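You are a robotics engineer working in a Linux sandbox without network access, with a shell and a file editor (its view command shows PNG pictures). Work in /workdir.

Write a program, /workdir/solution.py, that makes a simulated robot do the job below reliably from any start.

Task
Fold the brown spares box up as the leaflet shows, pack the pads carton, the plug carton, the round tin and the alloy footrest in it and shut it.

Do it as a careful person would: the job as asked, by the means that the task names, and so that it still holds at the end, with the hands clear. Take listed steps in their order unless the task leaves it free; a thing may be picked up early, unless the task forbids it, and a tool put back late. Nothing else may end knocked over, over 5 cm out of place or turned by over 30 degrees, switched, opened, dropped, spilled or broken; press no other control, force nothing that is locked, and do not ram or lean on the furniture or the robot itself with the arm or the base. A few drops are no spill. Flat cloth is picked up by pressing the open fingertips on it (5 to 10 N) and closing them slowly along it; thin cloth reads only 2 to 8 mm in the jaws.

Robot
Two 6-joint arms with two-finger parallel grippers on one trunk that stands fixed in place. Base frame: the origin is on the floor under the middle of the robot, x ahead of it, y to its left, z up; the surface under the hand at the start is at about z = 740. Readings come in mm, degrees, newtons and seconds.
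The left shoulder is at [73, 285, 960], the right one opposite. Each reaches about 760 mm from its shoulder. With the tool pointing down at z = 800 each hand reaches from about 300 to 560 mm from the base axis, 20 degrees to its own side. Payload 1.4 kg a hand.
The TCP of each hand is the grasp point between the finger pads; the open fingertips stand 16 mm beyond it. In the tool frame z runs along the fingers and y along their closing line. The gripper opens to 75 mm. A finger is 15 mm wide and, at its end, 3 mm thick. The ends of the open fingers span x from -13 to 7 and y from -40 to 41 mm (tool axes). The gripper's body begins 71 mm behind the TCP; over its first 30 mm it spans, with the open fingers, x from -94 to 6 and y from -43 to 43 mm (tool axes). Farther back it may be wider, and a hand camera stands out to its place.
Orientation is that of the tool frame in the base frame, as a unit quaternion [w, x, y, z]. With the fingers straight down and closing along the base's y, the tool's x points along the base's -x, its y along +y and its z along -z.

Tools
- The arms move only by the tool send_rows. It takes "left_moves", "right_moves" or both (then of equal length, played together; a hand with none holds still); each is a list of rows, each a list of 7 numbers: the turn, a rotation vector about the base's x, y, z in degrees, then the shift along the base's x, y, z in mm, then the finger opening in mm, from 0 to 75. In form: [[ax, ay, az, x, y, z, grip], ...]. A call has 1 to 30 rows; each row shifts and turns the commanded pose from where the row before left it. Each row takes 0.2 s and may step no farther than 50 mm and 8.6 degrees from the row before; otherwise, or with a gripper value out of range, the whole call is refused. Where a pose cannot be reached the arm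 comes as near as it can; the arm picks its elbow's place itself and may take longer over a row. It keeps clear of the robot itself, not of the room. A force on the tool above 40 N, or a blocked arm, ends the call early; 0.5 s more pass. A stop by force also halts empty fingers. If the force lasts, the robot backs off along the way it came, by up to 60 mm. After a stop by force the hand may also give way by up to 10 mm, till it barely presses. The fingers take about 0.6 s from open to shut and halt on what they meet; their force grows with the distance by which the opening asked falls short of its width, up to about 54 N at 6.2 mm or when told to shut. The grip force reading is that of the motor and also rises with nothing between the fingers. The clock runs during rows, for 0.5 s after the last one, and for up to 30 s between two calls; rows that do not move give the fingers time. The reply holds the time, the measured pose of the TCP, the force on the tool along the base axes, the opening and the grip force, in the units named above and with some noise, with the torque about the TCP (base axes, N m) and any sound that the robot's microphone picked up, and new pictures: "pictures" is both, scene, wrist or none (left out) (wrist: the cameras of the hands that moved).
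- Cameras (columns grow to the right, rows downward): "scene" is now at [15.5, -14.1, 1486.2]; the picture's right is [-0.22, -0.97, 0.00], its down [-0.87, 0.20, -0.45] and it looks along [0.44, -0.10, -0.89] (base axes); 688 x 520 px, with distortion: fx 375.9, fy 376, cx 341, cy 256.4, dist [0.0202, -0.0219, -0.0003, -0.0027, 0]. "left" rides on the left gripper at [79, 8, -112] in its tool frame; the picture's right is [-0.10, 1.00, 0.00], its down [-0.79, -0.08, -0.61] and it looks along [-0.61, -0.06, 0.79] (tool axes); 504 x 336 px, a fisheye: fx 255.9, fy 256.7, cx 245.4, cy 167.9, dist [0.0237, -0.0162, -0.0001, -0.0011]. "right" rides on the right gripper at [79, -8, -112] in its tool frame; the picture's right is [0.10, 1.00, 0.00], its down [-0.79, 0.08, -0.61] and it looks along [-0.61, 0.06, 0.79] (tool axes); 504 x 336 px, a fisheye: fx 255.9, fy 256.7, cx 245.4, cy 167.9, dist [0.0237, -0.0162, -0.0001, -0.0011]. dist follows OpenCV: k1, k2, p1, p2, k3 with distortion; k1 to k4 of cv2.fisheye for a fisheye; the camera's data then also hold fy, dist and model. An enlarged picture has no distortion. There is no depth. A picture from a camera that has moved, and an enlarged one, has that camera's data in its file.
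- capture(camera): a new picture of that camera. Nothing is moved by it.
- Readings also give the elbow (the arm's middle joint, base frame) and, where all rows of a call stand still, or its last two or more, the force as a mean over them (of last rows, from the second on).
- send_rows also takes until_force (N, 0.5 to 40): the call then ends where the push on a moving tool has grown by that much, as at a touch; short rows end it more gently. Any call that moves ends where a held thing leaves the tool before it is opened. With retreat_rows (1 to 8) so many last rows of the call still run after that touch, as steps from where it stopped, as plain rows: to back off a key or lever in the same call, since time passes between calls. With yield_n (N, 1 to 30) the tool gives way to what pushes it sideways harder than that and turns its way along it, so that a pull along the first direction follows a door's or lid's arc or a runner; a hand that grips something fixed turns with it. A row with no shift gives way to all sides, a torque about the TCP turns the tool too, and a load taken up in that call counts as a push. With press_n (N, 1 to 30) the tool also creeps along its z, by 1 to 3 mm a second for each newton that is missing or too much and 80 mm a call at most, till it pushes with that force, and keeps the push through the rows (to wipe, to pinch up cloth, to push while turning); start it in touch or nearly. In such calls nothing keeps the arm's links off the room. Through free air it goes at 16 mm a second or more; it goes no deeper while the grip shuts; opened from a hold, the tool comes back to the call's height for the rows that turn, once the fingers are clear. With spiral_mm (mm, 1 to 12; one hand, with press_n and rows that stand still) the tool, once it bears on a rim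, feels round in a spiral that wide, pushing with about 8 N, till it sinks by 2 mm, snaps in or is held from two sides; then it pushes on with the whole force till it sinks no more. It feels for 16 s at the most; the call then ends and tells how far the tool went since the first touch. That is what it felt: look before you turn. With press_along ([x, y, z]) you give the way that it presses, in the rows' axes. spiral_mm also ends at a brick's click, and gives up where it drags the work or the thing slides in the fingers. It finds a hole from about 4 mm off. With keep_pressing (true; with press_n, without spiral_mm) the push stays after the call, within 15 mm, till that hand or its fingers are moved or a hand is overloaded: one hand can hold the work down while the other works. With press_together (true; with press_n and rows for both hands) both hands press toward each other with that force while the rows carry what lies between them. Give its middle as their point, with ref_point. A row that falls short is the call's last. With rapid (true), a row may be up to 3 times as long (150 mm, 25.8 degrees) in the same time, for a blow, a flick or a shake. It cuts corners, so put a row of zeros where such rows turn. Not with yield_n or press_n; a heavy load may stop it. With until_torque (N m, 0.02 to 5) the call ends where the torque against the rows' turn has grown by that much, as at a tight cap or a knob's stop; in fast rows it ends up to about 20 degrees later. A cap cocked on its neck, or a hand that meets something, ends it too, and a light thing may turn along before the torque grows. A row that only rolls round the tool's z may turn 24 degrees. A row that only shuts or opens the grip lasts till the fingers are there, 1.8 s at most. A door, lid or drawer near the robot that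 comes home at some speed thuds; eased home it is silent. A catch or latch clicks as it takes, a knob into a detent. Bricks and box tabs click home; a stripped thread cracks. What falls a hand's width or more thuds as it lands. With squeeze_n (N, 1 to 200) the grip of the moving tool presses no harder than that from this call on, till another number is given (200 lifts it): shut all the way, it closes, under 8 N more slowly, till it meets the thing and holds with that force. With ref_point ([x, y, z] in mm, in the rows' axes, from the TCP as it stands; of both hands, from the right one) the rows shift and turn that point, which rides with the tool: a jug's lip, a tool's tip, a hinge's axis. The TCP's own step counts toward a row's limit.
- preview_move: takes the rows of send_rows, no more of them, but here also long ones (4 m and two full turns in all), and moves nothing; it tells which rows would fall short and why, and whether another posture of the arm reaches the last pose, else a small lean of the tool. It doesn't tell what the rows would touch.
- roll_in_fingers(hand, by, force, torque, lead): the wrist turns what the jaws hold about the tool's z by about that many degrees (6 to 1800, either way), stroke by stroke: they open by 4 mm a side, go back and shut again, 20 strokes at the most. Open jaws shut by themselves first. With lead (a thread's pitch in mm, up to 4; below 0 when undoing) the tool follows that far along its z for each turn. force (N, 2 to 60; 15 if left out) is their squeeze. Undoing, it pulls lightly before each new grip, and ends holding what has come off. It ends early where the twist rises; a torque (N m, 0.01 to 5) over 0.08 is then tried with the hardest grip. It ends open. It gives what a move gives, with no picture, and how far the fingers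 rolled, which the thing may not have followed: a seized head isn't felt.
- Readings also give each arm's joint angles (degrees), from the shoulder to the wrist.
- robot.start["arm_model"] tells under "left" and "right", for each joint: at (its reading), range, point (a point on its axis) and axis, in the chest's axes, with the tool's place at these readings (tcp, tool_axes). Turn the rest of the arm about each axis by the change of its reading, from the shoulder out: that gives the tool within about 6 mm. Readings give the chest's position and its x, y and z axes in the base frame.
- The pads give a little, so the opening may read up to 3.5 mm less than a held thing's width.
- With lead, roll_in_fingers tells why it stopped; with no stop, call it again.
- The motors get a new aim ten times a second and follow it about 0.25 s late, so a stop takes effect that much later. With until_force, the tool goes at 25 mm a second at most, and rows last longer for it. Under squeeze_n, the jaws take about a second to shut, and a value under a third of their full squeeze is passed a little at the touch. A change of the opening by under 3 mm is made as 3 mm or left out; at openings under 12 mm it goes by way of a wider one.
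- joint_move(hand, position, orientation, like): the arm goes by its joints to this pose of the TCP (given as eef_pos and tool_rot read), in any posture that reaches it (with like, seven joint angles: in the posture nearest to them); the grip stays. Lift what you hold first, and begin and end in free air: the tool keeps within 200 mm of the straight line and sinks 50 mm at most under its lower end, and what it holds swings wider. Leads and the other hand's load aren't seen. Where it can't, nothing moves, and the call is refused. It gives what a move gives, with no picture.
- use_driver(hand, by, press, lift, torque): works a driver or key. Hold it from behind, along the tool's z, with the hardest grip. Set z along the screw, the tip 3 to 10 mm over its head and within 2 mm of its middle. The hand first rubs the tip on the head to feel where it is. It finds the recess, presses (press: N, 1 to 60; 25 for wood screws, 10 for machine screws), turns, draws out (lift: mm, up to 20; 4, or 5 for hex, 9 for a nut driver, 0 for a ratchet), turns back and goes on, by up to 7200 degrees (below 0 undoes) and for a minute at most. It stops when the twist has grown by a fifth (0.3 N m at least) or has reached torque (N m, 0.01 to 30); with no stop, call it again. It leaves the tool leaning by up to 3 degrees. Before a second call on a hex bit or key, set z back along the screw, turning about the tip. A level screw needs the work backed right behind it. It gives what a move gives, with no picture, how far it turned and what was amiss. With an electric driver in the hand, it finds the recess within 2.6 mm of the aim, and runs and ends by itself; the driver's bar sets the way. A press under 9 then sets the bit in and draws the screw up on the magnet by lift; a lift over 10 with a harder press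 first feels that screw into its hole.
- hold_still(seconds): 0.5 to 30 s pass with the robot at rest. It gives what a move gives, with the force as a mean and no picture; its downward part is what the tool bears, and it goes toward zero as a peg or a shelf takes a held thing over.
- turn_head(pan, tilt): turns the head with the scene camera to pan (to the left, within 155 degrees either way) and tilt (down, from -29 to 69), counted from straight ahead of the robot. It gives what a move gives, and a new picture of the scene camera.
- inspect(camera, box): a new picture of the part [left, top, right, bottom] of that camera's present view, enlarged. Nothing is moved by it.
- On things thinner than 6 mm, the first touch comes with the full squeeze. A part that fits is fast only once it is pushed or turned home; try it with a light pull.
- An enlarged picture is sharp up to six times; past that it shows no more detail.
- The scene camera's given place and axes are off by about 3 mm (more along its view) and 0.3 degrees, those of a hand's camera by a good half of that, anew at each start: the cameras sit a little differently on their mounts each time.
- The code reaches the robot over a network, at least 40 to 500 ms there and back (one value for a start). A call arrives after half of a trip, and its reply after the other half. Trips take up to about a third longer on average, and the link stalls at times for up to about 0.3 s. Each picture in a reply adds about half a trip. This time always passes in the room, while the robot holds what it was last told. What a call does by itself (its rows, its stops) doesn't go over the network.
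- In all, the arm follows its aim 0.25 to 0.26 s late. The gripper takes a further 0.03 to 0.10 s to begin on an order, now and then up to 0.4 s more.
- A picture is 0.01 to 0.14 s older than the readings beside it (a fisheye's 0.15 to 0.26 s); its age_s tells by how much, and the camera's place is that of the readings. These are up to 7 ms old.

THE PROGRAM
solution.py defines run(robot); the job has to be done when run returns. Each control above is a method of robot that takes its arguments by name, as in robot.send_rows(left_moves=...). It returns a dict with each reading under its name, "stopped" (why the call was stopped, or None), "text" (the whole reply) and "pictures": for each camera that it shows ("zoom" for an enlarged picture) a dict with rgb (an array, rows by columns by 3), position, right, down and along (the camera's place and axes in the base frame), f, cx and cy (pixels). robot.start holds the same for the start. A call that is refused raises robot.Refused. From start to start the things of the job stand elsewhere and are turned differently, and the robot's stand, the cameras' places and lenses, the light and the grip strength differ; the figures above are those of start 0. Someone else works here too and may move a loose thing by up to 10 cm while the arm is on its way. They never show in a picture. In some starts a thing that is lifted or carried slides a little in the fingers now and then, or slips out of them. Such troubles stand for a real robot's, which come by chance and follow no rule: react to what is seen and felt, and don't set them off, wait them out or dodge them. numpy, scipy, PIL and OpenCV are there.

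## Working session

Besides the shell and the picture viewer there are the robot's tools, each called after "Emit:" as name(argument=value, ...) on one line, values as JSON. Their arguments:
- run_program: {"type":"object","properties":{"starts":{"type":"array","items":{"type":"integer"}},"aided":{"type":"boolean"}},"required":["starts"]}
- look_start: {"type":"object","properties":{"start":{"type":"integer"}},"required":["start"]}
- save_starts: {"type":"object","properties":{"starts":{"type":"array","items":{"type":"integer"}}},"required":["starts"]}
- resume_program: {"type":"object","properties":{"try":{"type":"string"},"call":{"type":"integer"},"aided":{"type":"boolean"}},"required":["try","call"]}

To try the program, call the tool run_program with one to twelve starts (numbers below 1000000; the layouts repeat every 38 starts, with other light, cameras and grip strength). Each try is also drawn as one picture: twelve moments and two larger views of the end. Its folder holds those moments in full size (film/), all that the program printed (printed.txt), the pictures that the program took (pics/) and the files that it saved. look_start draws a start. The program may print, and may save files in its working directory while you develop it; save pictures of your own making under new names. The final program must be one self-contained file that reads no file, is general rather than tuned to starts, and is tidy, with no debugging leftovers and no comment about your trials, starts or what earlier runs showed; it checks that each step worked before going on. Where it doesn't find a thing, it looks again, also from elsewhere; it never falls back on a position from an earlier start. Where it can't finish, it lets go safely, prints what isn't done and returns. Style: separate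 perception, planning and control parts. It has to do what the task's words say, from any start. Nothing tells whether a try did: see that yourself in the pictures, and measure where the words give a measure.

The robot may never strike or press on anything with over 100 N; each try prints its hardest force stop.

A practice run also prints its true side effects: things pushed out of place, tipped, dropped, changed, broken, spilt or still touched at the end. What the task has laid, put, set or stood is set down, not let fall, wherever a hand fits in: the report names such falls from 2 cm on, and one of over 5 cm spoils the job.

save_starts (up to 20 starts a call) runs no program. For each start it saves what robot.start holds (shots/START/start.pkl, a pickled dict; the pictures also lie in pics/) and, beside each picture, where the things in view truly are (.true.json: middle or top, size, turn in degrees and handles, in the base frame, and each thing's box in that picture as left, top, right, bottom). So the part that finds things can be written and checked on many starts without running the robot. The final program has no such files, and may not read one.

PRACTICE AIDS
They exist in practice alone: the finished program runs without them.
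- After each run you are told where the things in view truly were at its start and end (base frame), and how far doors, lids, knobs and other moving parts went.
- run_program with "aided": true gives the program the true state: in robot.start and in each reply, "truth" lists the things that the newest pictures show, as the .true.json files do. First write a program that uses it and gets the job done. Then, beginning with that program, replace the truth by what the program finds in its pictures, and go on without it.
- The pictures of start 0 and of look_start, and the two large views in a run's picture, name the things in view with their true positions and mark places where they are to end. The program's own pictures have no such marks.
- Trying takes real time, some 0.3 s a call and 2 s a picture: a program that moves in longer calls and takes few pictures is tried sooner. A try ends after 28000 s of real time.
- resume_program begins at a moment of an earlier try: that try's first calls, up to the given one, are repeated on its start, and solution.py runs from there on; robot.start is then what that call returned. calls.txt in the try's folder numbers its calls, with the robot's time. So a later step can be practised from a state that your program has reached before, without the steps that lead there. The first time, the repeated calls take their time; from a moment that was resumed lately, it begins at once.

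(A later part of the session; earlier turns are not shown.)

```bash
cd /workdir && cat lib/c_vision.py lib/e_eyes.py lib/f_plan.py
```

```text
# ======================================================================
# Perception: the box
# ======================================================================

def in_polygon(points, polygon):
    x, y = points[:, :1], points[:, 1:2]
    a, b = polygon, np.roll(polygon, -1, 0)
    dy = np.where(b[:, 1] == a[:, 1], 1e-9, b[:, 1] - a[:, 1])
    crossing = ((a[:, 1] > y) != (b[:, 1] > y)) & (x < a[:, 0] + (y - a[:, 1]) * (b[:, 0] - a[:, 0]) / dy)
    return crossing.sum(1) % 2 == 1


def cut_edges(spacing=4.0):
    """Points along the blank's cut edges: panel, place and outward normal."""
    rows = []
    loops = [(n, p.outline, set(p.creases) | {len(p.outline) - 1}, 1) for n, p in enumerate(PANELS.values())]
    loops += [(0, slot, set(), -1) for slot in SLOTS]
    for n, loop, skip, sense in loops:
        for k, (a, b) in enumerate(zip(loop, np.roll(loop, -1, 0))):
            length = np.linalg.norm(b - a)
            if k in skip or length < 7:
                continue
            normal = vec(b[1] - a[1], a[0] - b[0]) / length
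            if in_polygon(np.array([(a + b) / 2 + 0.1 * normal]), loop)[0]:
                normal = -normal
            for s in np.linspace(2.5, length - 2.5, int(length / spacing)):
                rows.append([n, *(a + (b - a) * s / length), *(sense * normal)])
    rows = np.array(rows)
    return rows[:, 0].astype(int), rows[:, 1:3], rows[:, 3:5]


EDGE_PANEL, EDGE_POINT, EDGE_NORMAL = cut_edges()


def cast(frames, eye, points):
    """For rays from the eye through the points: the first panel met (-1: none) and how far along (1: at the point)."""
    nearest, which = np.full(len(points), np.inf), np.full(len(points), -1)
    for n, (name, panel) in enumerate(PANELS.items()):
        back = inverse(frames[name])
        start, ends = apply(back, eye), apply(back, points)
        level = CARD if start[2] > CARD / 2 else 0.0
        share = (level - start[2]) / np.where(ends[:, 2] == start[2], 1e-9, ends[:, 2] - start[2])
        hits = start[:2] + share[:, None] * (ends[:, :2] - start[:2])
        met = (share > 0) & (share < nearest) & in_polygon(hits, panel.outline)
        if panel.parent is None:
            met &= ~(in_polygon(hits, SLOTS[0]) | in_polygon(hits, SLOTS[1]))
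        nearest[met], which[met] = share[met], n
    return which, nearest


def brownness(rgb):
    """High on the card, low on the bench, the robot and the leaflet."""
    r, g, b = cv2.split(cv2.GaussianBlur(rgb.astype(np.float32), (0, 0), 0.6))
    return (r - b) + 0.35 * g


def card_mask(rgb):
    r, g, b = cv2.split(cv2.GaussianBlur(rgb.astype(np.float32), (0, 0), 0.8))
    total = r + g + b + 20
    warm = (r - b) / total
    warm -= np.median(warm)
    return (warm > 0.055) & (g > 0.66 * r) & (g < 1.02 * r) & (b > 0.3 * g) & (total > 110)


def top_view(view, image, x_range, y_range, z, scale):
    """The picture laid onto a level plane: rows along x, columns along y, scale px per mm."""
    xs, ys = np.meshgrid(np.arange(*x_range, 1 / scale), np.arange(*y_range, 1 / scale), indexing="ij")
    pixels = view.project(np.stack([xs, ys, np.full_like(xs, z)], -1))
    return view.sample(image, pixels), view.inside(pixels)


PLATE_SHADOW = 200.0


def find_blank(view):
    """Match the flat blank's outline at every turn. Returns the Box and the share of it that looks like card."""
    scale, x0, y0, half = 0.25, -300.0, -800.0, 100
    card, seen = top_view(view, card_mask(view.rgb).astype(np.float32), (x0, 1200), (y0, 1200), TABLE_Z + CARD, scale)
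    seen[:int((PLATE_SHADOW - x0) * scale)] = False
    evidence = np.where(seen, 1.6 * card - 0.6, 0).astype(np.float32)
    best = None
    for yaw in np.arange(-180, 180, 2.0):
        shape = np.zeros((2 * half + 1, 2 * half + 1), np.float32)
        for panel in PANELS.values():
            corners = (panel.outline @ turn(Z, yaw)[:2, :2].T * scale + half)[:, ::-1]
            cv2.fillPoly(shape, [np.round(corners * 16).astype(np.int32)], 1.0, shift=4)
        rim = cv2.dilate(shape, np.ones((7, 7))) - shape
        scores = cv2.matchTemplate(evidence, shape - rim, cv2.TM_CCORR)
        _, score, _, (col, row) = cv2.minMaxLoc(scores)
        if best is None or score > best[0]:
            patch = np.s_[row:row + 2 * half + 1, col:col + 2 * half + 1]
            share = (card[patch] * seen[patch] * shape).sum() / shape.sum()
            best = score, Box(x0 + (row + half) / scale, y0 + (col + half) / scale, yaw), share
    return best[1:]


class Fit:
    """Fits the box's cut edges to a picture. free: the box's unknowns with their spreads;
    camera: the spreads (mm, degrees) of the camera's own pose, if that is unknown too."""

    def __init__(self, view, box, free=None, camera=None, blocked=None, pivot=None, skip=()):
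        self.view, self.start, self.blocked = view, box, blocked
        self.used = np.array([name not in skip for name in PANELS])[EDGE_PANEL]
        self.names = list(free or {})
        spreads = [free[name] for name in self.names]
        self.spreads = vec(*spreads, *(np.repeat(camera, 3) if camera else ()))
        self.values = np.zeros(len(self.spreads))
        self.pivot = view.pose[:3, 3] if pivot is None else pivot
        self.image = brownness(view.rgb)
        self.support, self.count, self.errors = 0.0, 0, self.spreads

    def unpack(self, values):
        box = self.start.changed(**{n: self.start[n] + v for n, v in zip(self.names, values)})
        rest = values[len(self.names):]
        if len(rest) == 0:
            return box, self.view.pose
        return box, frame(pos=rest[:3]) @ about(self.pivot, rest[3:], 1.0) @ self.view.pose

    @staticmethod
    def place(box, panels, points):
        frames = np.array(list(box.frames().values()))[panels]
        return np.einsum("nij,nj->ni", frames[:, :3, :3], points) + frames[:, :3, 3]

    def outline(self, box, camera):
        """The edge points that show against the bench: panel, place on the blank, pixel, and normal in the picture."""
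        frames, eye = box.frames(), camera[:3, 3]
        above = vec(*[apply(inverse(f), eye)[2] > CARD / 2 for f in frames.values()])
        local = np.c_[EDGE_POINT, CARD * above[EDGE_PANEL]]
        outward = np.c_[EDGE_NORMAL, np.zeros(len(local))]
        points = self.place(box, EDGE_PANEL, local)
        pixels = self.view.project(points, camera)
        along = self.view.project(self.place(box, EDGE_PANEL, local + np.cross(outward, Z)), camera) - pixels
        across = self.view.project(self.place(box, EDGE_PANEL, local + outward), camera) - pixels
        normals = along[:, ::-1] * (1, -1) / np.maximum(np.linalg.norm(along, axis=1, keepdims=True), 1e-6)
        width = (normals * across).sum(1)
        normals *= np.sign(width)[:, None]
        ok = self.used & self.view.inside(pixels, 4) & (np.abs(width) > 0.25 * np.linalg.norm(along, axis=1))
        ok &= cast(frames, eye, self.place(box, EDGE_PANEL, local - outward))[0] == EDGE_PANEL
        for step in (1.0, 4.0):
            ok &= cast(frames, eye, self.place(box, EDGE_PANEL, local + step * outward))[0] < 0
        if self.blocked is not None:
            ok &= ~self.blocked(points, eye)
        return EDGE_PANEL[ok], local[ok], pixels[ok], normals[ok]

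    def search(self, pixels, normals, reach):
        """Along each normal, the offset of the best step from card to bench, and its strength."""
        steps = np.arange(-reach - 2, reach + 2.01, 0.5)
        profile = self.view.sample(self.image, pixels[:, None] + steps[None, :, None] * normals[:, None])
        fall = profile[:, :-4] - profile[:, 4:]
        offsets = steps[2:-2]
        best = np.argmax((fall * np.exp(-0.5 * (offsets / (1.2 * reach)) ** 2))[:, 1:-1], axis=1) + 1
        rows = np.arange(len(best))
        left, mid, right = fall[rows, best - 1], fall[rows, best], fall[rows, best + 1]
        shift = np.clip((left - right) / np.minimum(2 * (left - 2 * mid + right), -1e-6), -1, 1)
        return offsets[best] + 0.5 * shift, mid

    def locate(self, shift, angle):
        """The slide of the box on the bench, within these bounds, that lays its outline best on the picture's edges."""
        panels, local, pixels, normals = self.outline(self.start, self.view.pose)
        if len(panels) < 8:
            return np.eye(4)
        points, centre = self.place(self.start, panels, local), self.start.pose[:3, 3]
        width = 5.0 * self.view.focal[0] / np.median(np.linalg.norm(points - self.view.pose[:3, 3], axis=1))
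        image = cv2.GaussianBlur(self.image, (0, 0), 0.3 * width)
        steps = np.arange(-shift, shift + 1, 4.0)
        slides = np.array([(x, y, 0) for x in steps for y in steps])
        best = None
        for yaw in np.arange(-angle, angle + 0.1, 1.5):
            pixels = self.view.project(apply(about(centre, Z, yaw), points[::2]) + slides[:, None])
            fall = self.view.sample(image, pixels - width * normals[::2]) - self.view.sample(image, pixels + width * normals[::2])
            scores = (np.clip(fall, -10, 25) * self.view.inside(pixels, 2)).mean(1) - 0.01 * np.linalg.norm(slides, axis=1)
            if best is None or scores.max() > best[0]:
                best = scores.max(), frame(pos=slides[scores.argmax()]) @ about(centre, Z, yaw)
        return best[1]

    def scan(self, name, angles):
        """The fold of one crease at which the edges that hang on it fit best."""
        box, camera = self.unpack(self.values)
        self.used = np.isin(EDGE_PANEL, [list(PANELS).index(n) for n in carried(name)])
        scores = []
        for angle in angles:
            _, _, pixels, normals = self.outline(box.changed(**{name: angle}), camera)
            strength = self.search(pixels, normals, 2.5)[1] if len(pixels) else np.zeros(0)
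            scores.append(np.clip(strength - 8, -8, 20).sum())
        return float(angles[np.argmax(scores)])

    def run(self, reach):
        """Refine, starting with a search of reach pixels to either side."""
        while True:
            box, camera = self.unpack(self.values)
            panels, local, pixels, normals = self.outline(box, camera)
            if len(panels) < 8:
                self.support, self.count = 0.0, 0
                break
            offsets, strength = self.search(pixels, normals, reach)
            strong = strength > max(6.0, 0.25 * np.percentile(strength, 80))
            slopes = []
            for nudge in 0.05 * np.eye(len(self.values)):
                other, eye = self.unpack(self.values + nudge)
                slopes.append(((self.view.project(self.place(other, panels, local), eye) - pixels) * normals).sum(1))
            slopes, step = np.array(slopes).T / 0.05, np.zeros(len(self.values))
            for width in (0.6, 0.35, 0.25, 0.25):
                misses = offsets - slopes @ step
                weights = strong / (1 + (misses / (width * reach)) ** 2) ** 2 / max(1.0, 0.25 * reach) ** 2
                normal = slopes.T @ (weights[:, None] * slopes) + np.diag(self.spreads ** -2.0)
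                step = np.linalg.solve(normal, slopes.T @ (weights * offsets) - self.values / self.spreads ** 2)
            self.values = self.values + step
            self.cov = np.linalg.inv(normal)
            self.errors = np.sqrt(np.diag(self.cov))
            self.good = strong & (np.abs(offsets - slopes @ step) < 1.5)
            self.panels, self.pixels = panels, pixels + offsets[:, None] * normals
            self.support, self.count = self.good.mean(), int(self.good.sum())
            if reach <= 3:
                break
            reach = max(3.0, 0.65 * reach)
        self.box, self.camera = self.unpack(self.values)
        return self


# ======================================================================
# Looking: the cameras, tied to one world frame
# ======================================================================

DOWN = np.diag([-1.0, 1.0, -1.0])


class Eyes:
    """Takes pictures. The world frame is the scene camera's, levelled on the flat blank."""

    def __init__(self, rig):
        self.rig, self.robot = rig, rig.robot
        self.level, self.box, self.doubt = np.eye(4), None, np.zeros((3, 3))
        self.overview = View(rig.robot.start["pictures"]["scene"])

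    def scene(self, reply=None):
        reply = reply or self.robot.capture(camera="scene")
        self.overview = View(reply["pictures"]["scene"])
        self.overview.pose = self.level @ self.overview.given
        return self.overview

    def zoom(self, points, margin=8):
        """An enlarged scene picture that holds the points."""
        self.overview.pose = self.level @ self.overview.given
        pixels = self.overview.project(points)
        low = np.maximum(pixels.min(0) - margin, 0)
        high = np.minimum(pixels.max(0) + margin, self.overview.size - 1)
        view = View(self.robot.inspect(camera="scene", box=[int(v) for v in (*low, *high)])["pictures"]["zoom"])
        view.pose = self.level @ view.given
        return view

    def wrist(self, arm):
        view = View(self.robot.capture(camera=arm.name)["pictures"][arm.name])
        view.pose = arm.pose @ arm.mount
        return view

    def robot_hulls(self, viewer=None):
        """Convex point sets that cover both arms, without the camera that is looking."""
        hulls = []
        for arm in self.rig.arms:
            parts = hand_parts(arm.opening)
            hulls += [apply(arm.pose, part) for part in (parts[:3] if arm is viewer else parts)]
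            if arm is not viewer:
                hulls += arm_parts(arm.kin, arm.q)
        return hulls

    def blocker(self, viewer=None, margin=4.0):
        hulls = self.robot_hulls(viewer)
        fixed = None if viewer is None else (viewer.pose @ viewer.mount)[:3, 3]

        def blocked(points, eye):
            if fixed is not None:
                return hidden_by(hulls, points + fixed - eye, fixed, margin)
            return hidden_by(hulls, points, eye, margin) | (points[:, 0] < PLATE_SHADOW)
        return blocked

    def level_on(self, box):
        """Take the flat blank as the measure of the bench's height and tilt. Returns the Box."""
        view = self.zoom(box_points(box))
        fit = Fit(view, box, dict(x=10, y=10, yaw=3, z=5, roll=0.3, pitch=0.3), blocked=self.blocker()).run(18)
        if fit.support < 0.7:
            raise Failure("the flat blank is not seen clearly")
        eye, centre = view.pose[:3, 3], fit.box.pose[:3, 3]
        x, y, _ = centre + (centre - eye) * (TABLE_Z - centre[2]) / (centre[2] - eye[2])
        flat = Box(x, y, fit.box["yaw"])
        self.level = flat.pose @ inverse(fit.box.pose) @ self.level
        self.box = flat
        return flat

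    def touched(self, shift=14.0, angle=3.0):
        """The box may have slid by about this much."""
        self.doubt = np.diag(np.maximum(np.diag(self.doubt), vec(shift, shift, angle) ** 2))

    def look(self, arm, **folds):
        """From one wrist picture, update the box and the arm's pose error. folds: for the creases that have been
        worked, the least and greatest likely angle. Returns whether the picture served."""
        view, box, blocked, pivot = self.wrist(arm), self.box, self.blocker(arm), arm.pose[:3, 3]
        shift, angle = arm.error.spreads(arm.q)
        reach = min(30.0, 8 + 1.2 * shift + 6 * angle)
        slide, swing = self.doubt[0, 0] ** 0.5, self.doubt[2, 2] ** 0.5
        spreads = (2 * np.hypot(shift, slide), 2 * np.hypot(angle, swing))
        skip = [n for name in folds for n in carried(name)]
        if slide > 3:
            view.pose = inverse(Fit(view, box, blocked=blocked, skip=skip).locate(3 * slide, 3 * swing)) @ view.pose
        if folds:
            view.pose, reach = Fit(view, box, {}, spreads, blocked, pivot, skip).run(reach).camera, 4.0
            for name, (low, high) in folds.items():
                box = box.changed(**{name: Fit(view, box, blocked=blocked).scan(name, np.arange(low, high + 1, 2.0))})
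        bent = {name: 2.0 for name in PANELS if abs(box[name]) > 1 or name in folds}
        self.fit = fit = Fit(view, box, bent, spreads, blocked, pivot).run(reach)
        if fit.support < 0.7 or fit.count < 40:
            return False
        step, self.doubt = arm.error.learn(arm.q, arm.heading, fit.camera @ inverse(arm.mount), fit.cov[-6:, -6:],
                                           box.pose[:3, 3], self.doubt)
        self.box = fit.box.changed(x=box["x"] + step[0], y=box["y"] + step[1], yaw=box["yaw"] + step[2])
        arm.goal = arm.error.true_pose(arm.goal_q, np.zeros(6))
        return True


def box_points(box, names=PANELS):
    frames = box.frames()
    return np.concatenate([apply(frames[n], np.c_[PANELS[n].outline, np.zeros(len(PANELS[n].outline))]) for n in names])


# ======================================================================
# Planning: hand poses and paths, worked out from the box as it is seen
# ======================================================================

def hand(yaw, lean, tip, at=TIP):
    """A tool pose with its point at on tip; lean: the direction that the fingers point to, and how far from down."""
    rot = turn(vec(sind(lean[0]), -cosd(lean[0]), 0), lean[1]) @ turn(Z, yaw) @ DOWN
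    return frame(rot, vec(*tip) - rot @ at)


def raised(pose, height):
    return frame(pos=Z * height) @ pose


def drawn_back(pose, length):
    return pose @ frame(pos=-Z * length)


def free_way(arm, target, grip, obstacles, speed):
    """Samples that take the arm to the target clear of the obstacles, over the top where need be."""
    def room(q):
        hulls = arm.hulls(arm.error.true_pose(q, np.zeros(6)), max(grip, arm.grip))
        return min(clearance(hulls, obstacles, 25.0), min(hull[:, 2].min() for hull in hulls[:5]) - TABLE_Z)

    needed = min(room(arm.goal_q), room(arm.joints_for(target)[0]), 25.0) - 3
    best = None
    for height in (0, 120, 190, 260, 330):
        lifted = [raised(pose, TABLE_Z + height - pose[2, 3]) for pose in (arm.goal, target)
                  if pose[2, 3] < TABLE_Z + height - 10]
        samples = arm.swing([pose for pose in lifted if arm.margin(pose) > 0] + [target], grip, speed)
        least = min(room(q) for q, _, _ in samples)
        if least >= needed:
            return samples
        if best is None or least > best[0]:
            best = least, samples
    if best[0] <= 0 < needed:
        raise Failure("the %s arm finds no free way" % arm.name)
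    return best[1]


def crease_moment(angle, length):
    """What a crease of this length resists with (N mm) when first bent to this angle."""
    return length / 167 * min(13.0 * angle, 250.0)


class Straddle:
    """The jaws across a crease whose inner panel lies on the bench: u runs outward from the crease, z up from the
    bench, and lean tips the hand inward. The hand camera is on the side that camera (a world direction) names, and
    tilt tips the hand to that side."""

    def __init__(self, box, name, along, camera, tilt=0.0):
        panel = PANELS[name]
        side = np.cross(Z, panel.outward)
        place = frame(np.c_[panel.outward, side, Z], panel.hinge * (1, 1, 0) + np.abs(side) * along)
        self.frame = box.frames()[panel.parent] @ place
        self.depth = {"inner": 50.9, "top": 57.6}.get(name, panel.depth)
        self.axis, self.length = -self.frame[:3, 1], np.linalg.norm(panel.outline[0] - panel.outline[-1])
        self.sense = np.sign(self.frame[:3, 1] @ camera)
        self.rot = turn(Z, -90 * self.sense) @ DOWN @ turn(Y, -tilt)
        self.tip = TIP + X * 4.5 * (tilt > 0)

    def pose(self, lean, u, z, at):
        rot = turn(Y, -lean) @ self.rot
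        return self.frame @ frame(rot, vec(u, 0, z) - rot @ at)

    def heel(self, opening):
        """The inner fingertip's outer corner, in the tool frame."""
        return self.tip - Y * self.sense * (opening / 2 + 3)

    def standing(self, lean, inset, opening, press=0.0, height=CARD, grip=None, wait=0.0, both=False, inward=0.0):
        """The inner fingertip on the inner panel, its heel inset from the crease; both: the press is shared."""
        heel, push = self.heel(opening), -Z * press - self.frame[:3, 0] * inward
        return Step(self.pose(lean, -inset, height, heel), grip, push, self.tip if both else heel, wait)

    def span(self, lean, inset, start):
        """The opening while the outer pad carries the panel's edge along from the angle start."""
        rise = min(self.depth * sind(start) + inset * sind(lean), 0.9 * self.depth)
        return np.sqrt(self.depth ** 2 - rise ** 2) + inset * cosd(lean) - 3

    def greatest_lean(self, arm, wanted):
        for lean in range(20, wanted + 1, 2):
            if min(arm.margin(self.standing(lean, *place).pose) for place in ((18, 45), (6, 3))) < 3:
                return lean - 2
        return wanted


def ear_grip(box, name, angle, sense, tilt):
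    """The jaws on an ear's top edge; sense 1 has the hand camera beyond the ear's free end, -1 over its crease."""
    panel = PANELS[name]
    down, outward = -PANELS[panel.parent].outward, panel.outward
    rot = np.c_[outward * sense, np.cross(down, outward * sense), down] @ turn(Y, -tilt)
    place, rest = (box.changed(**{panel.parent: side, name: angle}).frames()[name]
                   for side in (84, np.interp(angle, (0, 60), (box[panel.parent], 82))))
    rot, spot = place[:3, :3] @ rot, apply(rest, -down * 123 + outward * 120 + Z * CARD / 2)
    torque = place[:3, :3] @ panel.axis * crease_moment(angle, 48) / 1000
    return Step(frame(rot, spot - rot @ TIP), None, np.r_[0, 0, 0, torque])


def front_path(box, wall=68):
    """Three lists of waypoints: the shut fingers go under the front strip; they raise the wall; the inner finger rolls
    the strip over the ears, which draws the sides upright, and down."""
    jaw = Straddle(box, "front", 0, -X)

    def step(u, z, lean, opening, inward, down):
        pose = jaw.pose(lean, u, z, jaw.heel(max(opening, 9 * (u < 0)) - 3))
        return Step(pose, opening, -jaw.frame[:3, 0] * inward - Z * down, jaw.heel(opening), 0.4)

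    def on_inner(front, top, inner, reach):
        place = box.changed(front=front, top=top, inner=inner).frames()["inner"]
        return apply(inverse(jaw.frame) @ place, PANELS["inner"].hinge * Y - Y * reach)[::2]
    bend = box["inner"] + 10
    # the inner fingertip's place; lean and opening; the push inward and down
    enter = (125, 70, -48, 0, 0, 0), (125, 14, -48, 0, 0, 0), (95, 7, -48, 0, 0, 0), (72, 6, -48, 0, 0, 0)
    rise = ((62, 8, -48, 0, 3, -1), (57, 18, -48, 0, 3, -3), (50, 32, -48, 0, 3, -3), (39, 46, -48, 0, 3, -2),
            (28, 55, -48, 0, 3, -1))
    roll = ((*on_inner(58, 3, bend, 18), -48, 0, 2, -1), (*on_inner(56, 4, bend, 41), -48, 52, 2, -1),
            (*on_inner(wall - 4, 6, bend + 14, 40), -44, 52, 2, 2), (*on_inner(wall, 8, 92, 38), -30, 52, 2, 5),
            (*on_inner(wall, 10, 172 - wall, 38), -18, 52, 1, 8), (*on_inner(wall, 10, 180 - wall, 38), -10, 52, 1, 12),
            (-21, 47, -5, 50, 2, 13), (-24, 40, 0, 44, 3, 13), (-23, 31, 0, 35, 3, 12), (-18, 23, 0, 22, 3, 9),
            (-6, 19, 0, 0, 3, 8))
    return [[step(*row) for row in rows] for rows in (enter, rise, roll)]


def lid_touch(box, back, lid, reach, lean, push=1.2):
    """The shut fingertips on the outside of the lid, reach from its crease, or of the flap if the lid ends before."""
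    jaw, name = Straddle(box, "back", 0, -X), "lid" if reach < PANELS["lid"].depth else "flap"
    place = box.changed(back=back, lid=lid, flap=box["flap"] + 8).frames()[name]
    u, _, z = apply(inverse(jaw.frame) @ place, (PANELS["lid"].hinge + Y * reach) * Y)
    return Step(jaw.pose(lean, u, z, jaw.heel(0)), 0, place[:3, 2] * push)
```

```bash
cd /workdir && cat lib/g_hands.py lib/h_fold.py exp/common.py exp/e16.py
```

```text
# ======================================================================
# The job: moving about, looking and shifting the box
# ======================================================================

PARK = {"left": frame(DOWN, (250, 520, 1000)), "right": frame(DOWN, (250, -480, 1000))}
SURVEY = {"left": ((-20, (0, 15), (20, 120, 110)), (-80, (-90, 30), (-20, 20, 80)),
                   (30, (0, 10), (-40, 200, 80)), (-90, (0, 25), (-120, 60, 70))),
          "right": ((40, (40, 20), (-30, -80, 110)), (90, (0, 30), (-120, 0, 70)),
                    (90, (90, 35), (0, -60, 80)), (0, (60, 25), (-40, -140, 80)))}


class Worker:
    """The robot at the bench: what all steps of the job share."""

    def __init__(self, robot):
        self.rig = Rig(robot)
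        self.eyes = Eyes(self.rig)
        self.left, self.right = self.rig.arms

    @property
    def box(self):
        return self.eyes.box

    def obstacles(self, arm):
        other = self.rig.other(arm)
        return other.hulls(other.pose, other.opening) + (self.box.slabs() if self.box else [])

    def travel(self, arm, pose, grip=None, speed=200.0):
        samples = free_way(arm, pose, arm.grip if grip is None else grip, self.obstacles(arm), speed)
        if self.rig.play({arm: samples}, free=True):
            raise Failure("the %s arm was stopped on its way" % arm.name)

    def park(self, arm):
        if distance(arm.goal, PARK[arm.name])[0] > 30:
            self.travel(arm, PARK[arm.name])

    def look(self, arm, **folds):
        self.eyes.touched(5.0, 1.5)
        ok = self.eyes.look(arm, **folds)
        seen(self.eyes, arm, ok, folds)  # dev
        return ok

    def find_box(self):
        self.rig.move_both({arm: [PARK[arm.name]] for arm in self.rig.arms}, speed=220)
        box, _ = find_blank(self.eyes.scene(self.rig.take(self.rig.robot.turn_head(pan=12, tilt=62))))
        self.eyes.level_on(box)

    def survey(self, arm):
        """Learn the arm's pose error from several views of the blank."""
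        for yaw, lean, tip in SURVEY[arm.name]:
            pose = self.box.pose @ hand(yaw, lean, tip)
            if arm.margin(pose) > 2:
                self.travel(arm, pose)
                ok = self.eyes.look(arm)
                seen(self.eyes, arm, ok)  # dev

    def drag(self, spots, goal):
        """Slide the box to the goal under the open fingertips of one hand, or of both, which can turn it."""
        stands, shifts = {}, {}
        for arm, spot in spots.items():
            shifts[arm] = apply(goal.pose, spot) - apply(self.box.pose, spot)
            options = [hand(yaw, (yaw, lean), apply(self.box.pose, spot) + Z * lean / 10)
                       for lean in (0, 10, 20, 30)[2 * len(spots) - 2:] for yaw in (-60 * arm.side, -35 * arm.side)]
            stands[arm] = max(options, key=lambda pose: min(10, arm.margin(raised(pose, 75)),
                                                            arm.margin(frame(pos=shifts[arm] + Z * 75) @ pose)))
            self.travel(arm, raised(stands[arm], 75), 75)
        self.rig.move_both({arm: [raised(pose, 8)] for arm, pose in stands.items()}, speed=120)
        self.rig.move_both({arm: [raised(pose, 2), Step(pose, push=-Z * 11, wait=0.8)] for arm, pose in stands.items()}, speed=50)
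        first, rest = {arm: arm.point(TIP) for arm in spots}, dict(shifts)
        for _ in range(3):
            paths = {}
            for arm in spots:
                push = 11 * (0.5 * rest[arm] / max(3.0, np.linalg.norm(rest[arm])) - Z)
                before, stands[arm] = stands[arm], frame(pos=rest[arm]) @ stands[arm]
                paths[arm] = [Step(before, push=push), Step(stands[arm], push=push), Step(stands[arm], push=push, wait=0.4)]
            self.rig.move_both(paths, speed=80)
            rest = {arm: (shifts[arm] - arm.point(TIP) + first[arm]) * (1, 1, 0) for arm in spots}
            tell(self.rig, " drag %s" % np.round(list(rest.values())).tolist())  # dev
            if all(rest[arm] @ unit(shifts[arm]) < 5 for arm in spots):
                break
        ends = {arm: frame(pos=(arm.point(TIP) - apply(pose, TIP)) * (1, 1, 0)) @ pose for arm, pose in stands.items()}
        self.rig.move_both({arm: [Step(end, push=-Z * 8), end, raised(end, 8), raised(end, 75)] for arm, end in ends.items()},
                           speed=120, free=True)
        tell(self.rig, "dragged")  # dev
        x, y, _ = goal.pose[:3, 3] - np.mean(list(rest.values()), axis=0)
        self.eyes.box = goal.changed(x=x, y=y)
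        self.eyes.touched(angle=3.0 + len(spots))
        self.look(next(iter(spots)))

    def bring(self, x, y, within=12.0, yaw=None):
        """Shift the box to this place and, if a yaw is given, turn it to that."""
        for _ in range(4):
            box = self.box
            away = np.hypot(x - box["x"], y - box["y"])
            if yaw is not None and abs(wrap(yaw - box["yaw"])) > 5 and away < 90:
                middle = Y * 105 * (box["front"] > 45) + Z * CARD
                self.drag({self.left: middle + Y * 115, self.right: middle - Y * 110}, box.changed(x=x, y=y, yaw=yaw))
            elif away > within:
                arm = self.left if y + box["y"] > 0 else self.right
                self.park(self.rig.other(arm))
                self.drag({arm: vec(-10, 20 * arm.side, CARD)}, box.changed(x=x, y=y))

    def bear(self, arm, steps, press, along=-Z, **options):
        """Follow the steps while the robot keeps the tool bearing down with press; its aim drifts by that."""
        return self.rig.move(arm, *steps, press_n=float(press), press_along=along.tolist(), **options)

    def hold(self, arm, pose, press):
        """Set the shut fingertips down on the card and keep it pressed to the bench."""
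        self.travel(arm, raised(pose, 25), 0)
        self.rig.move(arm, raised(pose, 8), speed=80)
        self.bear(arm, [Step(pose, push=-Z * force, wait=0.6) for force in (3, press - 8, press - 8)], press,
                  speed=40, keep_pressing=True)
        tell(self.rig, "hold", arm, self.box.pose)  # dev

    def lift_off(self, arm, height=70.0):
        self.rig.hold_measured([arm], 10)
        self.rig.move(arm, raised(arm.pose, height))


# ======================================================================
# The job: folding
# ======================================================================

class Folder(Worker):
    """Folds the blank up."""

    def stroke(self, arm, jaw, inset, start, lean):
        """The outer pad bears on the panel's edge and carries it up while the hand rolls inward over its heel."""
        steps = []
        for angle in np.linspace(-3, lean, int(lean / 3.5) + 1)[1:]:
            heel = np.interp(angle, (5, 20), (inset, 3))
            span = jaw.span(angle, heel, start)
            steps.append(jaw.standing(angle, heel, span, 17 - angle / 10, grip=min(arm.grip, span - 15), inward=2))
        self.bear(arm, steps, 22 - lean / 12, speed=70)
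        tell(self.rig, " lever %d %.0f" % (lean, span), arm, jaw.frame, jaw.heel(arm.opening))  # dev

    def pinch(self, arm, jaw, inset, lean):
        """Shut the jaws on the half raised panel and bend it far past upright."""
        path = zip(np.linspace(inset, 5, 5), np.linspace(arm.opening - 6, 0, 5))
        self.bear(arm, [jaw.standing(0, u, max(g, 3), 10, grip=g) for u, g in path] + [jaw.standing(0, 5, 3, 10, wait=0.6)],
                  10, squeeze_n=200)
        tell(self.rig, " pinch", arm, jaw.frame, jaw.heel(arm.opening))  # dev
        steps = [jaw.standing(a, 5, 3, 10 + a / 15) for a in np.linspace(0, lean, 8)]
        for step, angle in zip(steps, np.linspace(0, lean, 8)):
            step.push[3:] += jaw.axis * crease_moment(90 + angle, jaw.length) / 1000
        self.bear(arm, steps + steps[-1:] * 2, 14, speed=100)
        tell(self.rig, " bent %d" % lean, arm, jaw.frame, jaw.heel(arm.opening))  # dev

    def lever(self, arm, jaw, start, lean, bend):
        """Stand across the crease and work the panel further up. Returns whether the jaws got it by its faces."""
        wide = min(75.0, jaw.depth + 24)
        inset = min(13.0, wide - jaw.depth - 7)
        self.rig.move(arm, jaw.standing(-3, inset, wide, height=60, grip=wide), jaw.standing(-3, inset, wide, height=10), speed=110)
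        press = 22 if start < 30 else 14
        self.bear(arm, [jaw.standing(-3, inset, wide, force, wait=0.6, both=True) for force in (3, press - 5, press - 5)], press, speed=40)
        half = inset + 0.42 * jaw.depth - 3
        span = max(half, jaw.span(0, inset, start))
        self.bear(arm, [jaw.standing(-3, inset, span, press - 5, grip=half, wait=0.8, both=True)] * 2, press, squeeze_n=18)
        tell(self.rig, " shut", arm, jaw.frame, jaw.heel(arm.opening))  # dev
        pinched = start > 15 and arm.opening < half + 9
        if pinched:
            self.pinch(arm, jaw, inset, min(lean, bend))
        else:
            self.stroke(arm, jaw, inset, start, min(lean, 42) if start < 5 else lean)
        now, inset, wide = np.degrees(np.arcsin(jaw.frame[:3, 0] @ arm.goal[:3, 2])), 6, 40 if pinched else min(wide, 68)
        self.rig.move(arm, jaw.standing(now, inset, wide, min(8.0, -arm.push[2]), grip=wide, wait=0.8), squeeze_n=200)
        self.rig.hold_measured([arm], 8)
        self.rig.move(arm, jaw.standing(min(now, 10 if pinched else 30), inset, wide, height=12),
                      jaw.standing(0, inset + 6, wide, height=50), jaw.standing(0, 25, 75, height=75, grip=75), speed=130, free=True)
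        return pinched

    def crease(self, arm, name, along, camera, place, tilt=0.0, bend=58):
        """Lever a flat panel up till the jaws can take it, and bend it that far past upright.
        tilt helps the wrist with that last bend."""
        for _ in range(10):
            self.bring(*place, 25)
            self.park(self.rig.other(arm))
            stance = name, along, camera, tilt * (self.box[name] > 30)
            above = Straddle(self.box, *stance).standing(0, 25, 75, height=75).pose
            if max(distance(arm.goal, above)[0] / 30, distance(arm.goal, above)[1] / 10) > 1:
                self.travel(arm, above, 75)
                self.look(arm)
            jaw = Straddle(self.box, *stance)
            start = self.box[name]
            pinched = self.lever(arm, jaw, start, jaw.greatest_lean(arm, 58 if start > 30 and bend > 20 else 48), bend)
            tell(self.rig, name)  # dev
            self.eyes.touched()
            self.look(arm, **{name: (0, 90)})
            if pinched and self.box[name] >= (55 if bend > 20 else 25):
                return
        raise Failure("the %s panel does not stay up" % name)

    def flatten(self, arm, name, along, camera, press):
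        """While the other hand holds the blank, lay a raised panel over as far as it goes, so that it keeps square."""
        jaw = Straddle(self.box, name, along, camera)
        reach, outward = jaw.depth - 9, jaw.frame[:3, 0]

        def touch(angle, lean, force):
            pose = jaw.pose(lean, reach * cosd(angle) + 2 * sind(angle), reach * sind(angle) + 3, jaw.heel(0))
            return Step(pose, 0, force * (Z * cosd(angle) - outward * sind(angle)))
        first = jaw.pose(4, reach * cosd(self.box[name]) + 16, reach - 4, jaw.heel(0))
        self.travel(arm, raised(first, 40), 0)
        self.rig.move(arm, first, touch(90, 2, 1), touch(110, -3, 2), touch(128, -9, 4), touch(144, -15, 5), speed=90)
        tell(self.rig, " over", arm, jaw.frame, jaw.heel(0))  # dev
        self.bear(arm, [touch(152, -18, force) for force in (press / 2, press - 5, press - 5, press - 5)], press,
                  along=-Z * 0.92 - outward * 0.39, speed=40)
        tell(self.rig, " pressed", arm, jaw.frame, jaw.heel(0))  # dev
        self.rig.hold_measured([arm], 8)
        self.rig.move(arm, touch(125, -9, 1), touch(100, 0, 0), raised(touch(75, 4, 0).pose, 15), raised(first, 45), speed=120)
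        self.eyes.box = self.box.changed(**{name: 78.0})
        tell(self.rig, name)  # dev

    def tuck_ear(self, arm, name):
        """Take an ear by its faces and turn it far past square. Returns whether the jaws had it."""
        holder = self.rig.other(arm)
        around = holder.hulls(holder.goal, 0)

        def merit(stance):
            poses = [ear_grip(self.box, name, angle, *stance).pose for angle in (12, 40, 75, 110, 148)]
            return min(min(2 * arm.margin(pose), clearance(arm.hulls(pose, 30), around))
                       for pose in poses + [raised(poses[0], 45), raised(poses[2], 45)]) - abs(stance[1]) / 2
        stance = max(((sense, tilt) for sense in (1, -1) for tilt in (0, 14, -14, 22, -22)), key=merit)
        log("  stance", stance, round(merit(stance)))  # dev
        self.travel(arm, raised(ear_grip(self.box, name, 12, *stance).pose, 45), 50)
        self.look(arm)
        start = ear_grip(self.box, name, 12, *stance).pose
        self.rig.move(arm, raised(start, 35), start, speed=90, free=True)
        self.rig.move(arm, Step(start, 0, wait=0.8))
        tell(self.rig, " got " + name, arm, self.box.pose)  # dev
        held = arm.opening > 1
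        self.rig.move(arm, *(ear_grip(self.box, name, angle, *stance) for angle in (*range(30, 151, 15), 150)), speed=130)
        tell(self.rig, " turned " + name, arm, self.box.pose)  # dev
        if getattr(self, 'dwell', 0): self.rig.take(self.rig.robot.hold_still(seconds=self.dwell)); tell(self.rig, " dwelt")  # dev
        back = [ear_grip(self.box, name, angle, *stance).pose for angle in range(135, 74, -15)]
        self.rig.move(arm, *back, Step(back[-1], 34, wait=0.6), raised(back[-1], 50), speed=130)
        tell(self.rig, " left " + name)  # dev
        self.eyes.box = self.box.changed(**{name: 75.0})
        return held

    def tuck_ears(self, arm, names, spot, lean, press):
        """One hand holds the floor down while the other turns two ears in."""
        holder = self.rig.other(arm)
        self.travel(arm, self.box.pose @ hand(0, (90 * holder.side, 35), (0, 190 * arm.side, 110)), 50)
        self.hold(holder, self.box.pose @ hand(0, (90 * arm.side, lean), (*spot, CARD)), press)
        for name in names:
            self.tuck_ear(arm, name)

    def roll_front(self, arm, wall=68):
        """Raise the front wall, roll its top and inner wall over the ears and squeeze the tabs home."""
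        flat = self.box["front"] < 20
        enter, rise, roll = front_path(self.box, wall)
        self.travel(arm, enter[0].pose if flat else raised(rise[2].pose, 60) @ frame(pos=-Z * 30), 0)
        self.look(arm)
        enter, rise, roll = front_path(self.box, wall)
        jaw = Straddle(self.box, "front", 0, -X)  # dev
        self.rig.trace = lambda extra: tell(self.rig, " x%s" % (extra[:3] @ jaw.frame[:3, :3]).round(), arm, jaw.frame, jaw.heel(arm.opening - 3))  # dev
        if flat:
            self.rig.move(arm, *enter, speed=70)
            self.rig.move(arm, *rise, speed=80)
        else:
            self.rig.move(arm, drawn_back(rise[3].pose, 25), *rise[3:], speed=80)
        self.rig.trace(np.zeros(6))  # dev
        self.rig.follow(arm, roll, within=4.5)
        self.rig.trace = None  # dev
        self.rig.move(arm, Step(arm.goal, 0, arm.push, wait=1.0))
        tell(self.rig, " squeezed", arm, jaw.frame, jaw.heel(arm.opening))  # dev
        end = roll[-1].pose
        self.rig.move(arm, Step(end, 0, -Z * 22, wait=1.6), squeeze_n=12)
        tell(self.rig, " pushed", arm, jaw.frame, jaw.heel(arm.opening))  # dev
        self.rig.move(arm, Step(end, 35, wait=0.8), raised(end, 70), speed=100, squeeze_n=200)
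        tell(self.rig, "front")  # dev
        self.eyes.box = self.box.changed(front=90.0, top=90.0, inner=90.0, near=88.0, far=88.0, near_front=90.0, far_front=90.0)

    def raise_back(self, arm):
        """Lift the lid by its flap till the back wall stands upright, and let it down again as far as it springs."""
        def start(out, up):
            return frame(pos=self.box.pose[:3, 1] * out + Z * up) @ lid_touch(self.box, 0, 0, 178, -48).pose
        self.travel(arm, start(45, 60), 0)
        self.look(arm)
        rows = ((0, 0, 178), (12, 6, 175), (28, 9, 172), (45, 10, 165), (62, 10, 150), (78, 10, 140), (92, 12, 135), (92, 24, 135))
        path = [lid_touch(self.box, *row, -48) for row in rows]
        self.rig.move(arm, start(45, 0), *path[:3], speed=90)
        tell(self.rig, " lifted", arm)  # dev
        self.rig.move(arm, *path[3:], speed=110)
        tell(self.rig, " upright", arm)  # dev
        self.rig.move(arm, *path[-2:2:-1], lid_touch(self.box, 28, 0, 165, -48, 0), lid_touch(self.box, 22, 0, 235, -48, 0), speed=130)
        tell(self.rig, "back")  # dev
        self.eyes.box = self.box.changed(back=40.0, lid=2.0)

    def shut_lid(self):
        """The left hand brings the lid down; the right steadies the box and then steers the flap inside the front wall."""
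        left, right = self.left, self.right
        front = Straddle(self.box, "front", 0, -X)
        self.hold(right, front.pose(-60, -9, 56, front.heel(0)), 15)
        self.travel(left, lid_touch(self.box, 22, 0, 235, -48).pose, 0)
        rows = ((24, 0, 155, -48), (45, 5, 150, -48), (62, 8, 145, -48), (78, 10, 140, -48), (92, 12, 135, -48),
                (92, 30, 125, -45), (92, 48, 110, -36))
        self.rig.move(left, *(lid_touch(self.box, *row) for row in rows), speed=110)
        tell(self.rig, " half", left)  # dev
        self.rig.hold_measured([right], 8)
        self.rig.move(right, front.pose(-50, 50, 70, front.heel(0)), front.pose(-15, 55, 63, front.heel(0)), speed=130)
        self.rig.follow(left, [lid_touch(self.box, 92, 58, 102, -30), lid_touch(self.box, 91, 68, 95, -25)])
        tell(self.rig, " low", left)  # dev
        self.rig.robot.capture(camera="right")  # dev
        for u in (20, 0, -14):
            self.rig.follow(right, [Step(front.pose(-15, u, 63, front.heel(0)), 0, -front.frame[:3, 0] * 3)])
            tell(self.rig, " flap", right, front.frame, front.heel(0))  # dev
        self.rig.move_both({left: [lid_touch(self.box, 90, 82, 95, -25, 5)],
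                            right: [Step(front.pose(-15, -9, 62, front.heel(0)), 0, -front.frame[:3, 0] * 3)]}, speed=40)
        tell(self.rig, " in", left)  # dev
        self.rig.move(right, front.pose(-15, 40, 70, front.heel(0)))
        self.rig.move(left, lid_touch(self.box, 90, 91, 95, -25, 12), lid_touch(self.box, 90, 91, 95, -25, 12), speed=40)
        tell(self.rig, " home", left)  # dev
        self.rig.move(left, lid_touch(self.box, 90, 90, 95, -25, 0), raised(lid_touch(self.box, 90, 90, 95, -25).pose, 70), speed=70)
        self.eyes.box = self.box.changed(back=90.0, lid=90.0, flap=90.0, near_back=90.0, far_back=90.0)
        tell(self.rig, "shut")  # dev


# ---------------------------------------------------------------- development helpers
import json, time
np.set_printoptions(linewidth=220, suppress=True, precision=1)
LOGF = open('log.txt', 'w')
SHORT = {'left side':'near','right side':'far','left front ear':'near_front','right front ear':'far_front','left back ear':'near_back','right back ear':'far_back','front wall':'front','wall top':'top','inner wall':'inner','back wall':'back','lid':'lid','lid flap':'flap','left lid wing':'near_wing','right lid wing':'far_wing'}
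def log(*a):
    LOGF.write(' '.join(str(x) for x in a) + '\n'); LOGF.flush()
def truth_of(reply):
    t = reply.get('truth') or []
    if isinstance(t, dict): t = t.get('things', [])
    out = {}
    for x in t:
        n = x['name']
        if n == 'brown spares box': out['box'] = (*x['centre'], x['yaw'], x['tilt'])
        elif n[17:] in SHORT and abs(x['now']) > 1.9: out[SHORT[n[17:]]] = x['now']
    return out
LAST = {}
def tell(rig, tag, arm=None, ref=None, at=(1.5, 0, 16)):
    s = f"[{rig.reply.get('t')}] {tag}"
    if arm is not None and arm.name + '_moment' in rig.reply:
        dq = arm.kin.solve(arm.aim)[0] - arm.q; J = arm.kin.jacobian(arm.q)
        tau = -(np.degrees(J[:3].T @ arm.force) / 1000 + J[3:].T @ vec(*rig.reply[arm.name + '_moment']))
        with open('joints.txt', 'a') as f: f.write('%-22s dq %s tau %s lead %s trim %s\n' % (tag, dq.round(1), np.array2string(tau, precision=2), arm.lead.round(1), arm.trim.round(1)))
    if arm is not None:
        ref = inverse(ref) if ref is not None else np.eye(4)
        tip = apply(ref @ arm.pose, at)
        s += f" {arm.name[0]} g {arm.opening} gF {rig.reply.get(arm.name + '_finger_force'):.0f} tip {tip.round()} off {(tip - apply(ref @ arm.goal, at)).round()} rot {rotvec(arm.pose[:3, :3] @ arm.goal[:3, :3].T).round()} F {arm.force.round()} lag %.0f/%.0f" % distance(arm.aim, arm.kin.forward(arm.q))
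    T = truth_of(rig.reply); now = {k: T.get(k, 0) for k in list(T) + list(LAST)} if T else {}
    new = {k: v for k, v in now.items() if np.abs(np.subtract(v, LAST.get(k, 0))).max() > 1.01}; LAST.update(new)
    if rig.reply.get('stopped'):
        with open('stops.txt', 'a') as f: f.write(tag + '\n' + rig.reply['text'][:1500] + '\n')
    text = rig.reply.get('text') or ''; k = text.lower().find('sound')
    log(s.replace('. ', ' ').replace('.]', ']').replace('  ', ' '), '|', ' '.join(f'{k}={v:.0f}' if k != 'box' else '(%d %d %d %d %d)' % v for k, v in new.items()), (rig.reply.get('stopped') or '').split(' (the read')[0].split('; the comm')[0].replace('stopped in ', 'STOP ').replace('the force on the tool passed its limit at', 'F').replace('the arm was ', ''), text[k:k + 80].split('\n')[0] if k >= 0 else '')
def seen(eyes, arm, ok, names=()):
    b = eyes.box; T = truth_of(eyes.rig.reply)
    log('   look', arm.name[0], ok, 'n', eyes.fit.count, 'sup %.2f' % eyes.fit.support, 'miss', getattr(arm.error, 'miss', np.zeros(1)).round(), 'box %.0f %.0f %.1f' % (b['x'], b['y'], b['yaw']), ' '.join('%s %.0f(%.0f)' % (k, b[k], T.get(k, 0)) for k in names))

import pickle, base64, io, zlib, os
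class Counted:
    def __init__(self, robot, calls=0): self._r, self.calls, self.start, self.Refused = robot, calls, robot.start, robot.Refused
    def __getattr__(self, name):
        f = getattr(self._r, name)
        def g(*a, **k):
            self.calls += 1
            return f(*a, **k)
        return g
def _flat(o, seen):
    if isinstance(o, Counted): return ('@robot',)
    if type(o).__name__ in ('function', 'Fit'): return None
    if isinstance(o, np.ndarray): return None if o.size > 50000 else o
    if globals().get(type(o).__name__) is type(o):
        if id(o) in seen: return ('@ref', id(o))
        seen.add(id(o)); return ('@obj', id(o), type(o).__name__, _flat(o.__dict__, seen))
    if isinstance(o, dict): return {k: _flat(v, seen) for k, v in o.items()}
    if isinstance(o, (list, tuple)): return type(o)(_flat(v, seen) for v in o)
    return o
def _unflat(o, seen, robot):
    if isinstance(o, tuple) and o and isinstance(o[0], str) and o[0][:1] == '@':
        if o[0] == '@robot': return robot
        if o[0] == '@ref': return seen[o[1]]
        x = seen[o[1]] = object.__new__(globals()[o[2]]); x.__dict__.update(_unflat(o[3], seen, robot)); return x
    if isinstance(o, dict): return {k: _unflat(v, seen, robot) for k, v in o.items()}
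    if isinstance(o, (list, tuple)): return type(o)(_unflat(v, seen, robot) for v in o)
    return o
def checkpoint(name, job):
    robot = job.rig.robot
    open(f'ck_{name}_{robot.calls}.pkl', 'wb').write(pickle.dumps((robot.calls, _flat(job, set())))); log('CHECKPOINT', name, robot.calls)
def restore(robot):
    robot = Counted(robot)
    saved = [pickle.loads(zlib.decompress(base64.b64decode(c))) for c in CK]
    saved = [(calls, _unflat(job, {}, robot)) for calls, job in saved]
    robot.calls, job = min(saved, key=lambda s: abs(s[1].rig.reply['t'] - robot.start.get('t', s[1].rig.reply['t'])) + np.abs(np.subtract(s[1].rig.reply.get('left_eef_pos', 0), robot.start.get('left_eef_pos', 0))).sum())
    log('restored', robot.calls, job.rig.reply['t'], robot.start.get('t'))
    job.rig.take(robot.capture(camera='scene'))
    return job
CK = None
def peek(job, cam, point, half=22):
    """zoom of a wrist camera round a world point"""
    v = View(dict(job.rig.robot.start['pictures'][cam.name])) if cam.name in job.rig.robot.start.get('pictures', {}) else None
    c = apply(inverse(cam.pose @ cam.mount), point); r = np.hypot(*c[:2]); t = np.arctan2(r, c[2])
    px = vec(250, 168) + 256 * t * c[:2] / r
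    job.rig.robot.inspect(camera=cam.name, box=[int(np.clip(px[0] - 1.5 * half, 0, 503 - 3 * half)), int(np.clip(px[1] - half, 0, 335 - 2 * half)), int(np.clip(px[0] + 1.5 * half, 3 * half, 503)), int(np.clip(px[1] + half, 2 * half, 335))])

def sync(job, *names):
    T = {}
    for x in job.rig.take(job.rig.robot.capture(camera='scene')).get('truth') or []:
        if x['name'][17:] in SHORT: T[SHORT[x['name'][17:]]] = x['now']
    job.eyes.box = job.box.changed(**{n: T[n] for n in names if n in T}); log('sync', {n: round(T[n]) for n in names if n in T})
def run(robot):
    job = restore(robot) if CK else Folder(Counted(robot))
    L, R = job.left, job.right
    def stage(n): 
        if getattr(job, 'stage', 0) < n <= LAST_STAGE: job.stage = n; return True
    if stage(1):
        job.find_box()
        b = vec(job.box['x'], job.box['y'])
        job.variant = min(VARIANTS, key=lambda v: np.linalg.norm(b - v[0]))[1]; log('variant', job.variant)
        job.survey(L); job.bring(385, 105); job.park(L); job.survey(R); job.bring(378, 110, yaw=6); checkpoint('placed', job)
    if stage(2):
        job.crease(L, 'far', 35, Y, (372, 110)); job.crease(L, 'near', 30, Y, (395, 110), 20)
        job.hold(R, job.box.pose @ hand(0, (90, 25), (-10, -110, CARD)), 20)
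        job.flatten(L, 'near', 35, Y, 15); job.flatten(L, 'far', 35, Y, 28); job.lift_off(R); checkpoint('sides', job)
    if stage(3):
        for name in job.variant: job.crease(L, name, 0, -X, (365, 165), 0, 0)
        sync(job, 'top', 'inner'); checkpoint('inner', job)
    if stage(4):
        job.bring(375, 0, yaw=2)
        job.tuck_ears(L, ('near_back', 'far_back'), (-10, -105), 25, 20); job.lift_off(R)
        job.tuck_ears(R, ('far_front', 'near_front'), (-10, 112), 25, 20); job.lift_off(L); checkpoint('ears', job)
    if stage(5):
        job.travel(R, front_path(job.box)[0][0].pose, 0); job.hold(L, job.box.pose @ hand(0, (-90, 20), (-20, 42, CARD)), 20); 
        for wall in (68, 60):
            job.roll_front(R, wall); sync(job, 'top', 'inner', 'front', 'near', 'far', 'near_front', 'far_front')
            if job.box['front'] > 85: break
        job.lift_off(L); checkpoint('front', job)
        job.dwell = 25; job.tuck_ears(L, ('near_back',), (-10, -20), 25, 20); job.lift_off(R); tell(job.rig, 'creep')
    if stage(6):
        job.crease(L, 'far_wing', 235, Y, (375, -90)); job.crease(L, 'near_wing', 235, Y, (395, -90), 20)
        job.hold(R, job.box.pose @ hand(0, (90, 20), (-10, 130, CARD)), 20)
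        job.flatten(L, 'near_wing', 250, Y, 28); job.flatten(L, 'far_wing', 250, Y, 28); job.lift_off(R)
        job.crease(L, 'flap', 0, -X, (390, -90), 0, 0); checkpoint('wings', job)
    if stage(7):
        job.hold(R, job.box.pose @ hand(0, (90, 25), (-20, -20, CARD)), 15); job.raise_back(L); job.lift_off(R); checkpoint('back', job)
    if stage(8):
        job.shut_lid(); job.park(L); job.park(R); job.rig.take(job.rig.robot.hold_still(seconds=3)); job.rig.take(job.rig.robot.capture(camera='scene')); tell(job.rig, 'end')
LAST_STAGE = 5
VARIANTS = [([415.0, 91.0], ('inner',)), ([431.0, 122.0], ('inner',)), ([438.0, 161.0], ('top',)), ([322.0, 78.0], ('top',)), ([452.0, 61.0], ('inner',)), ([394.0, 43.0], ('top',))]
```

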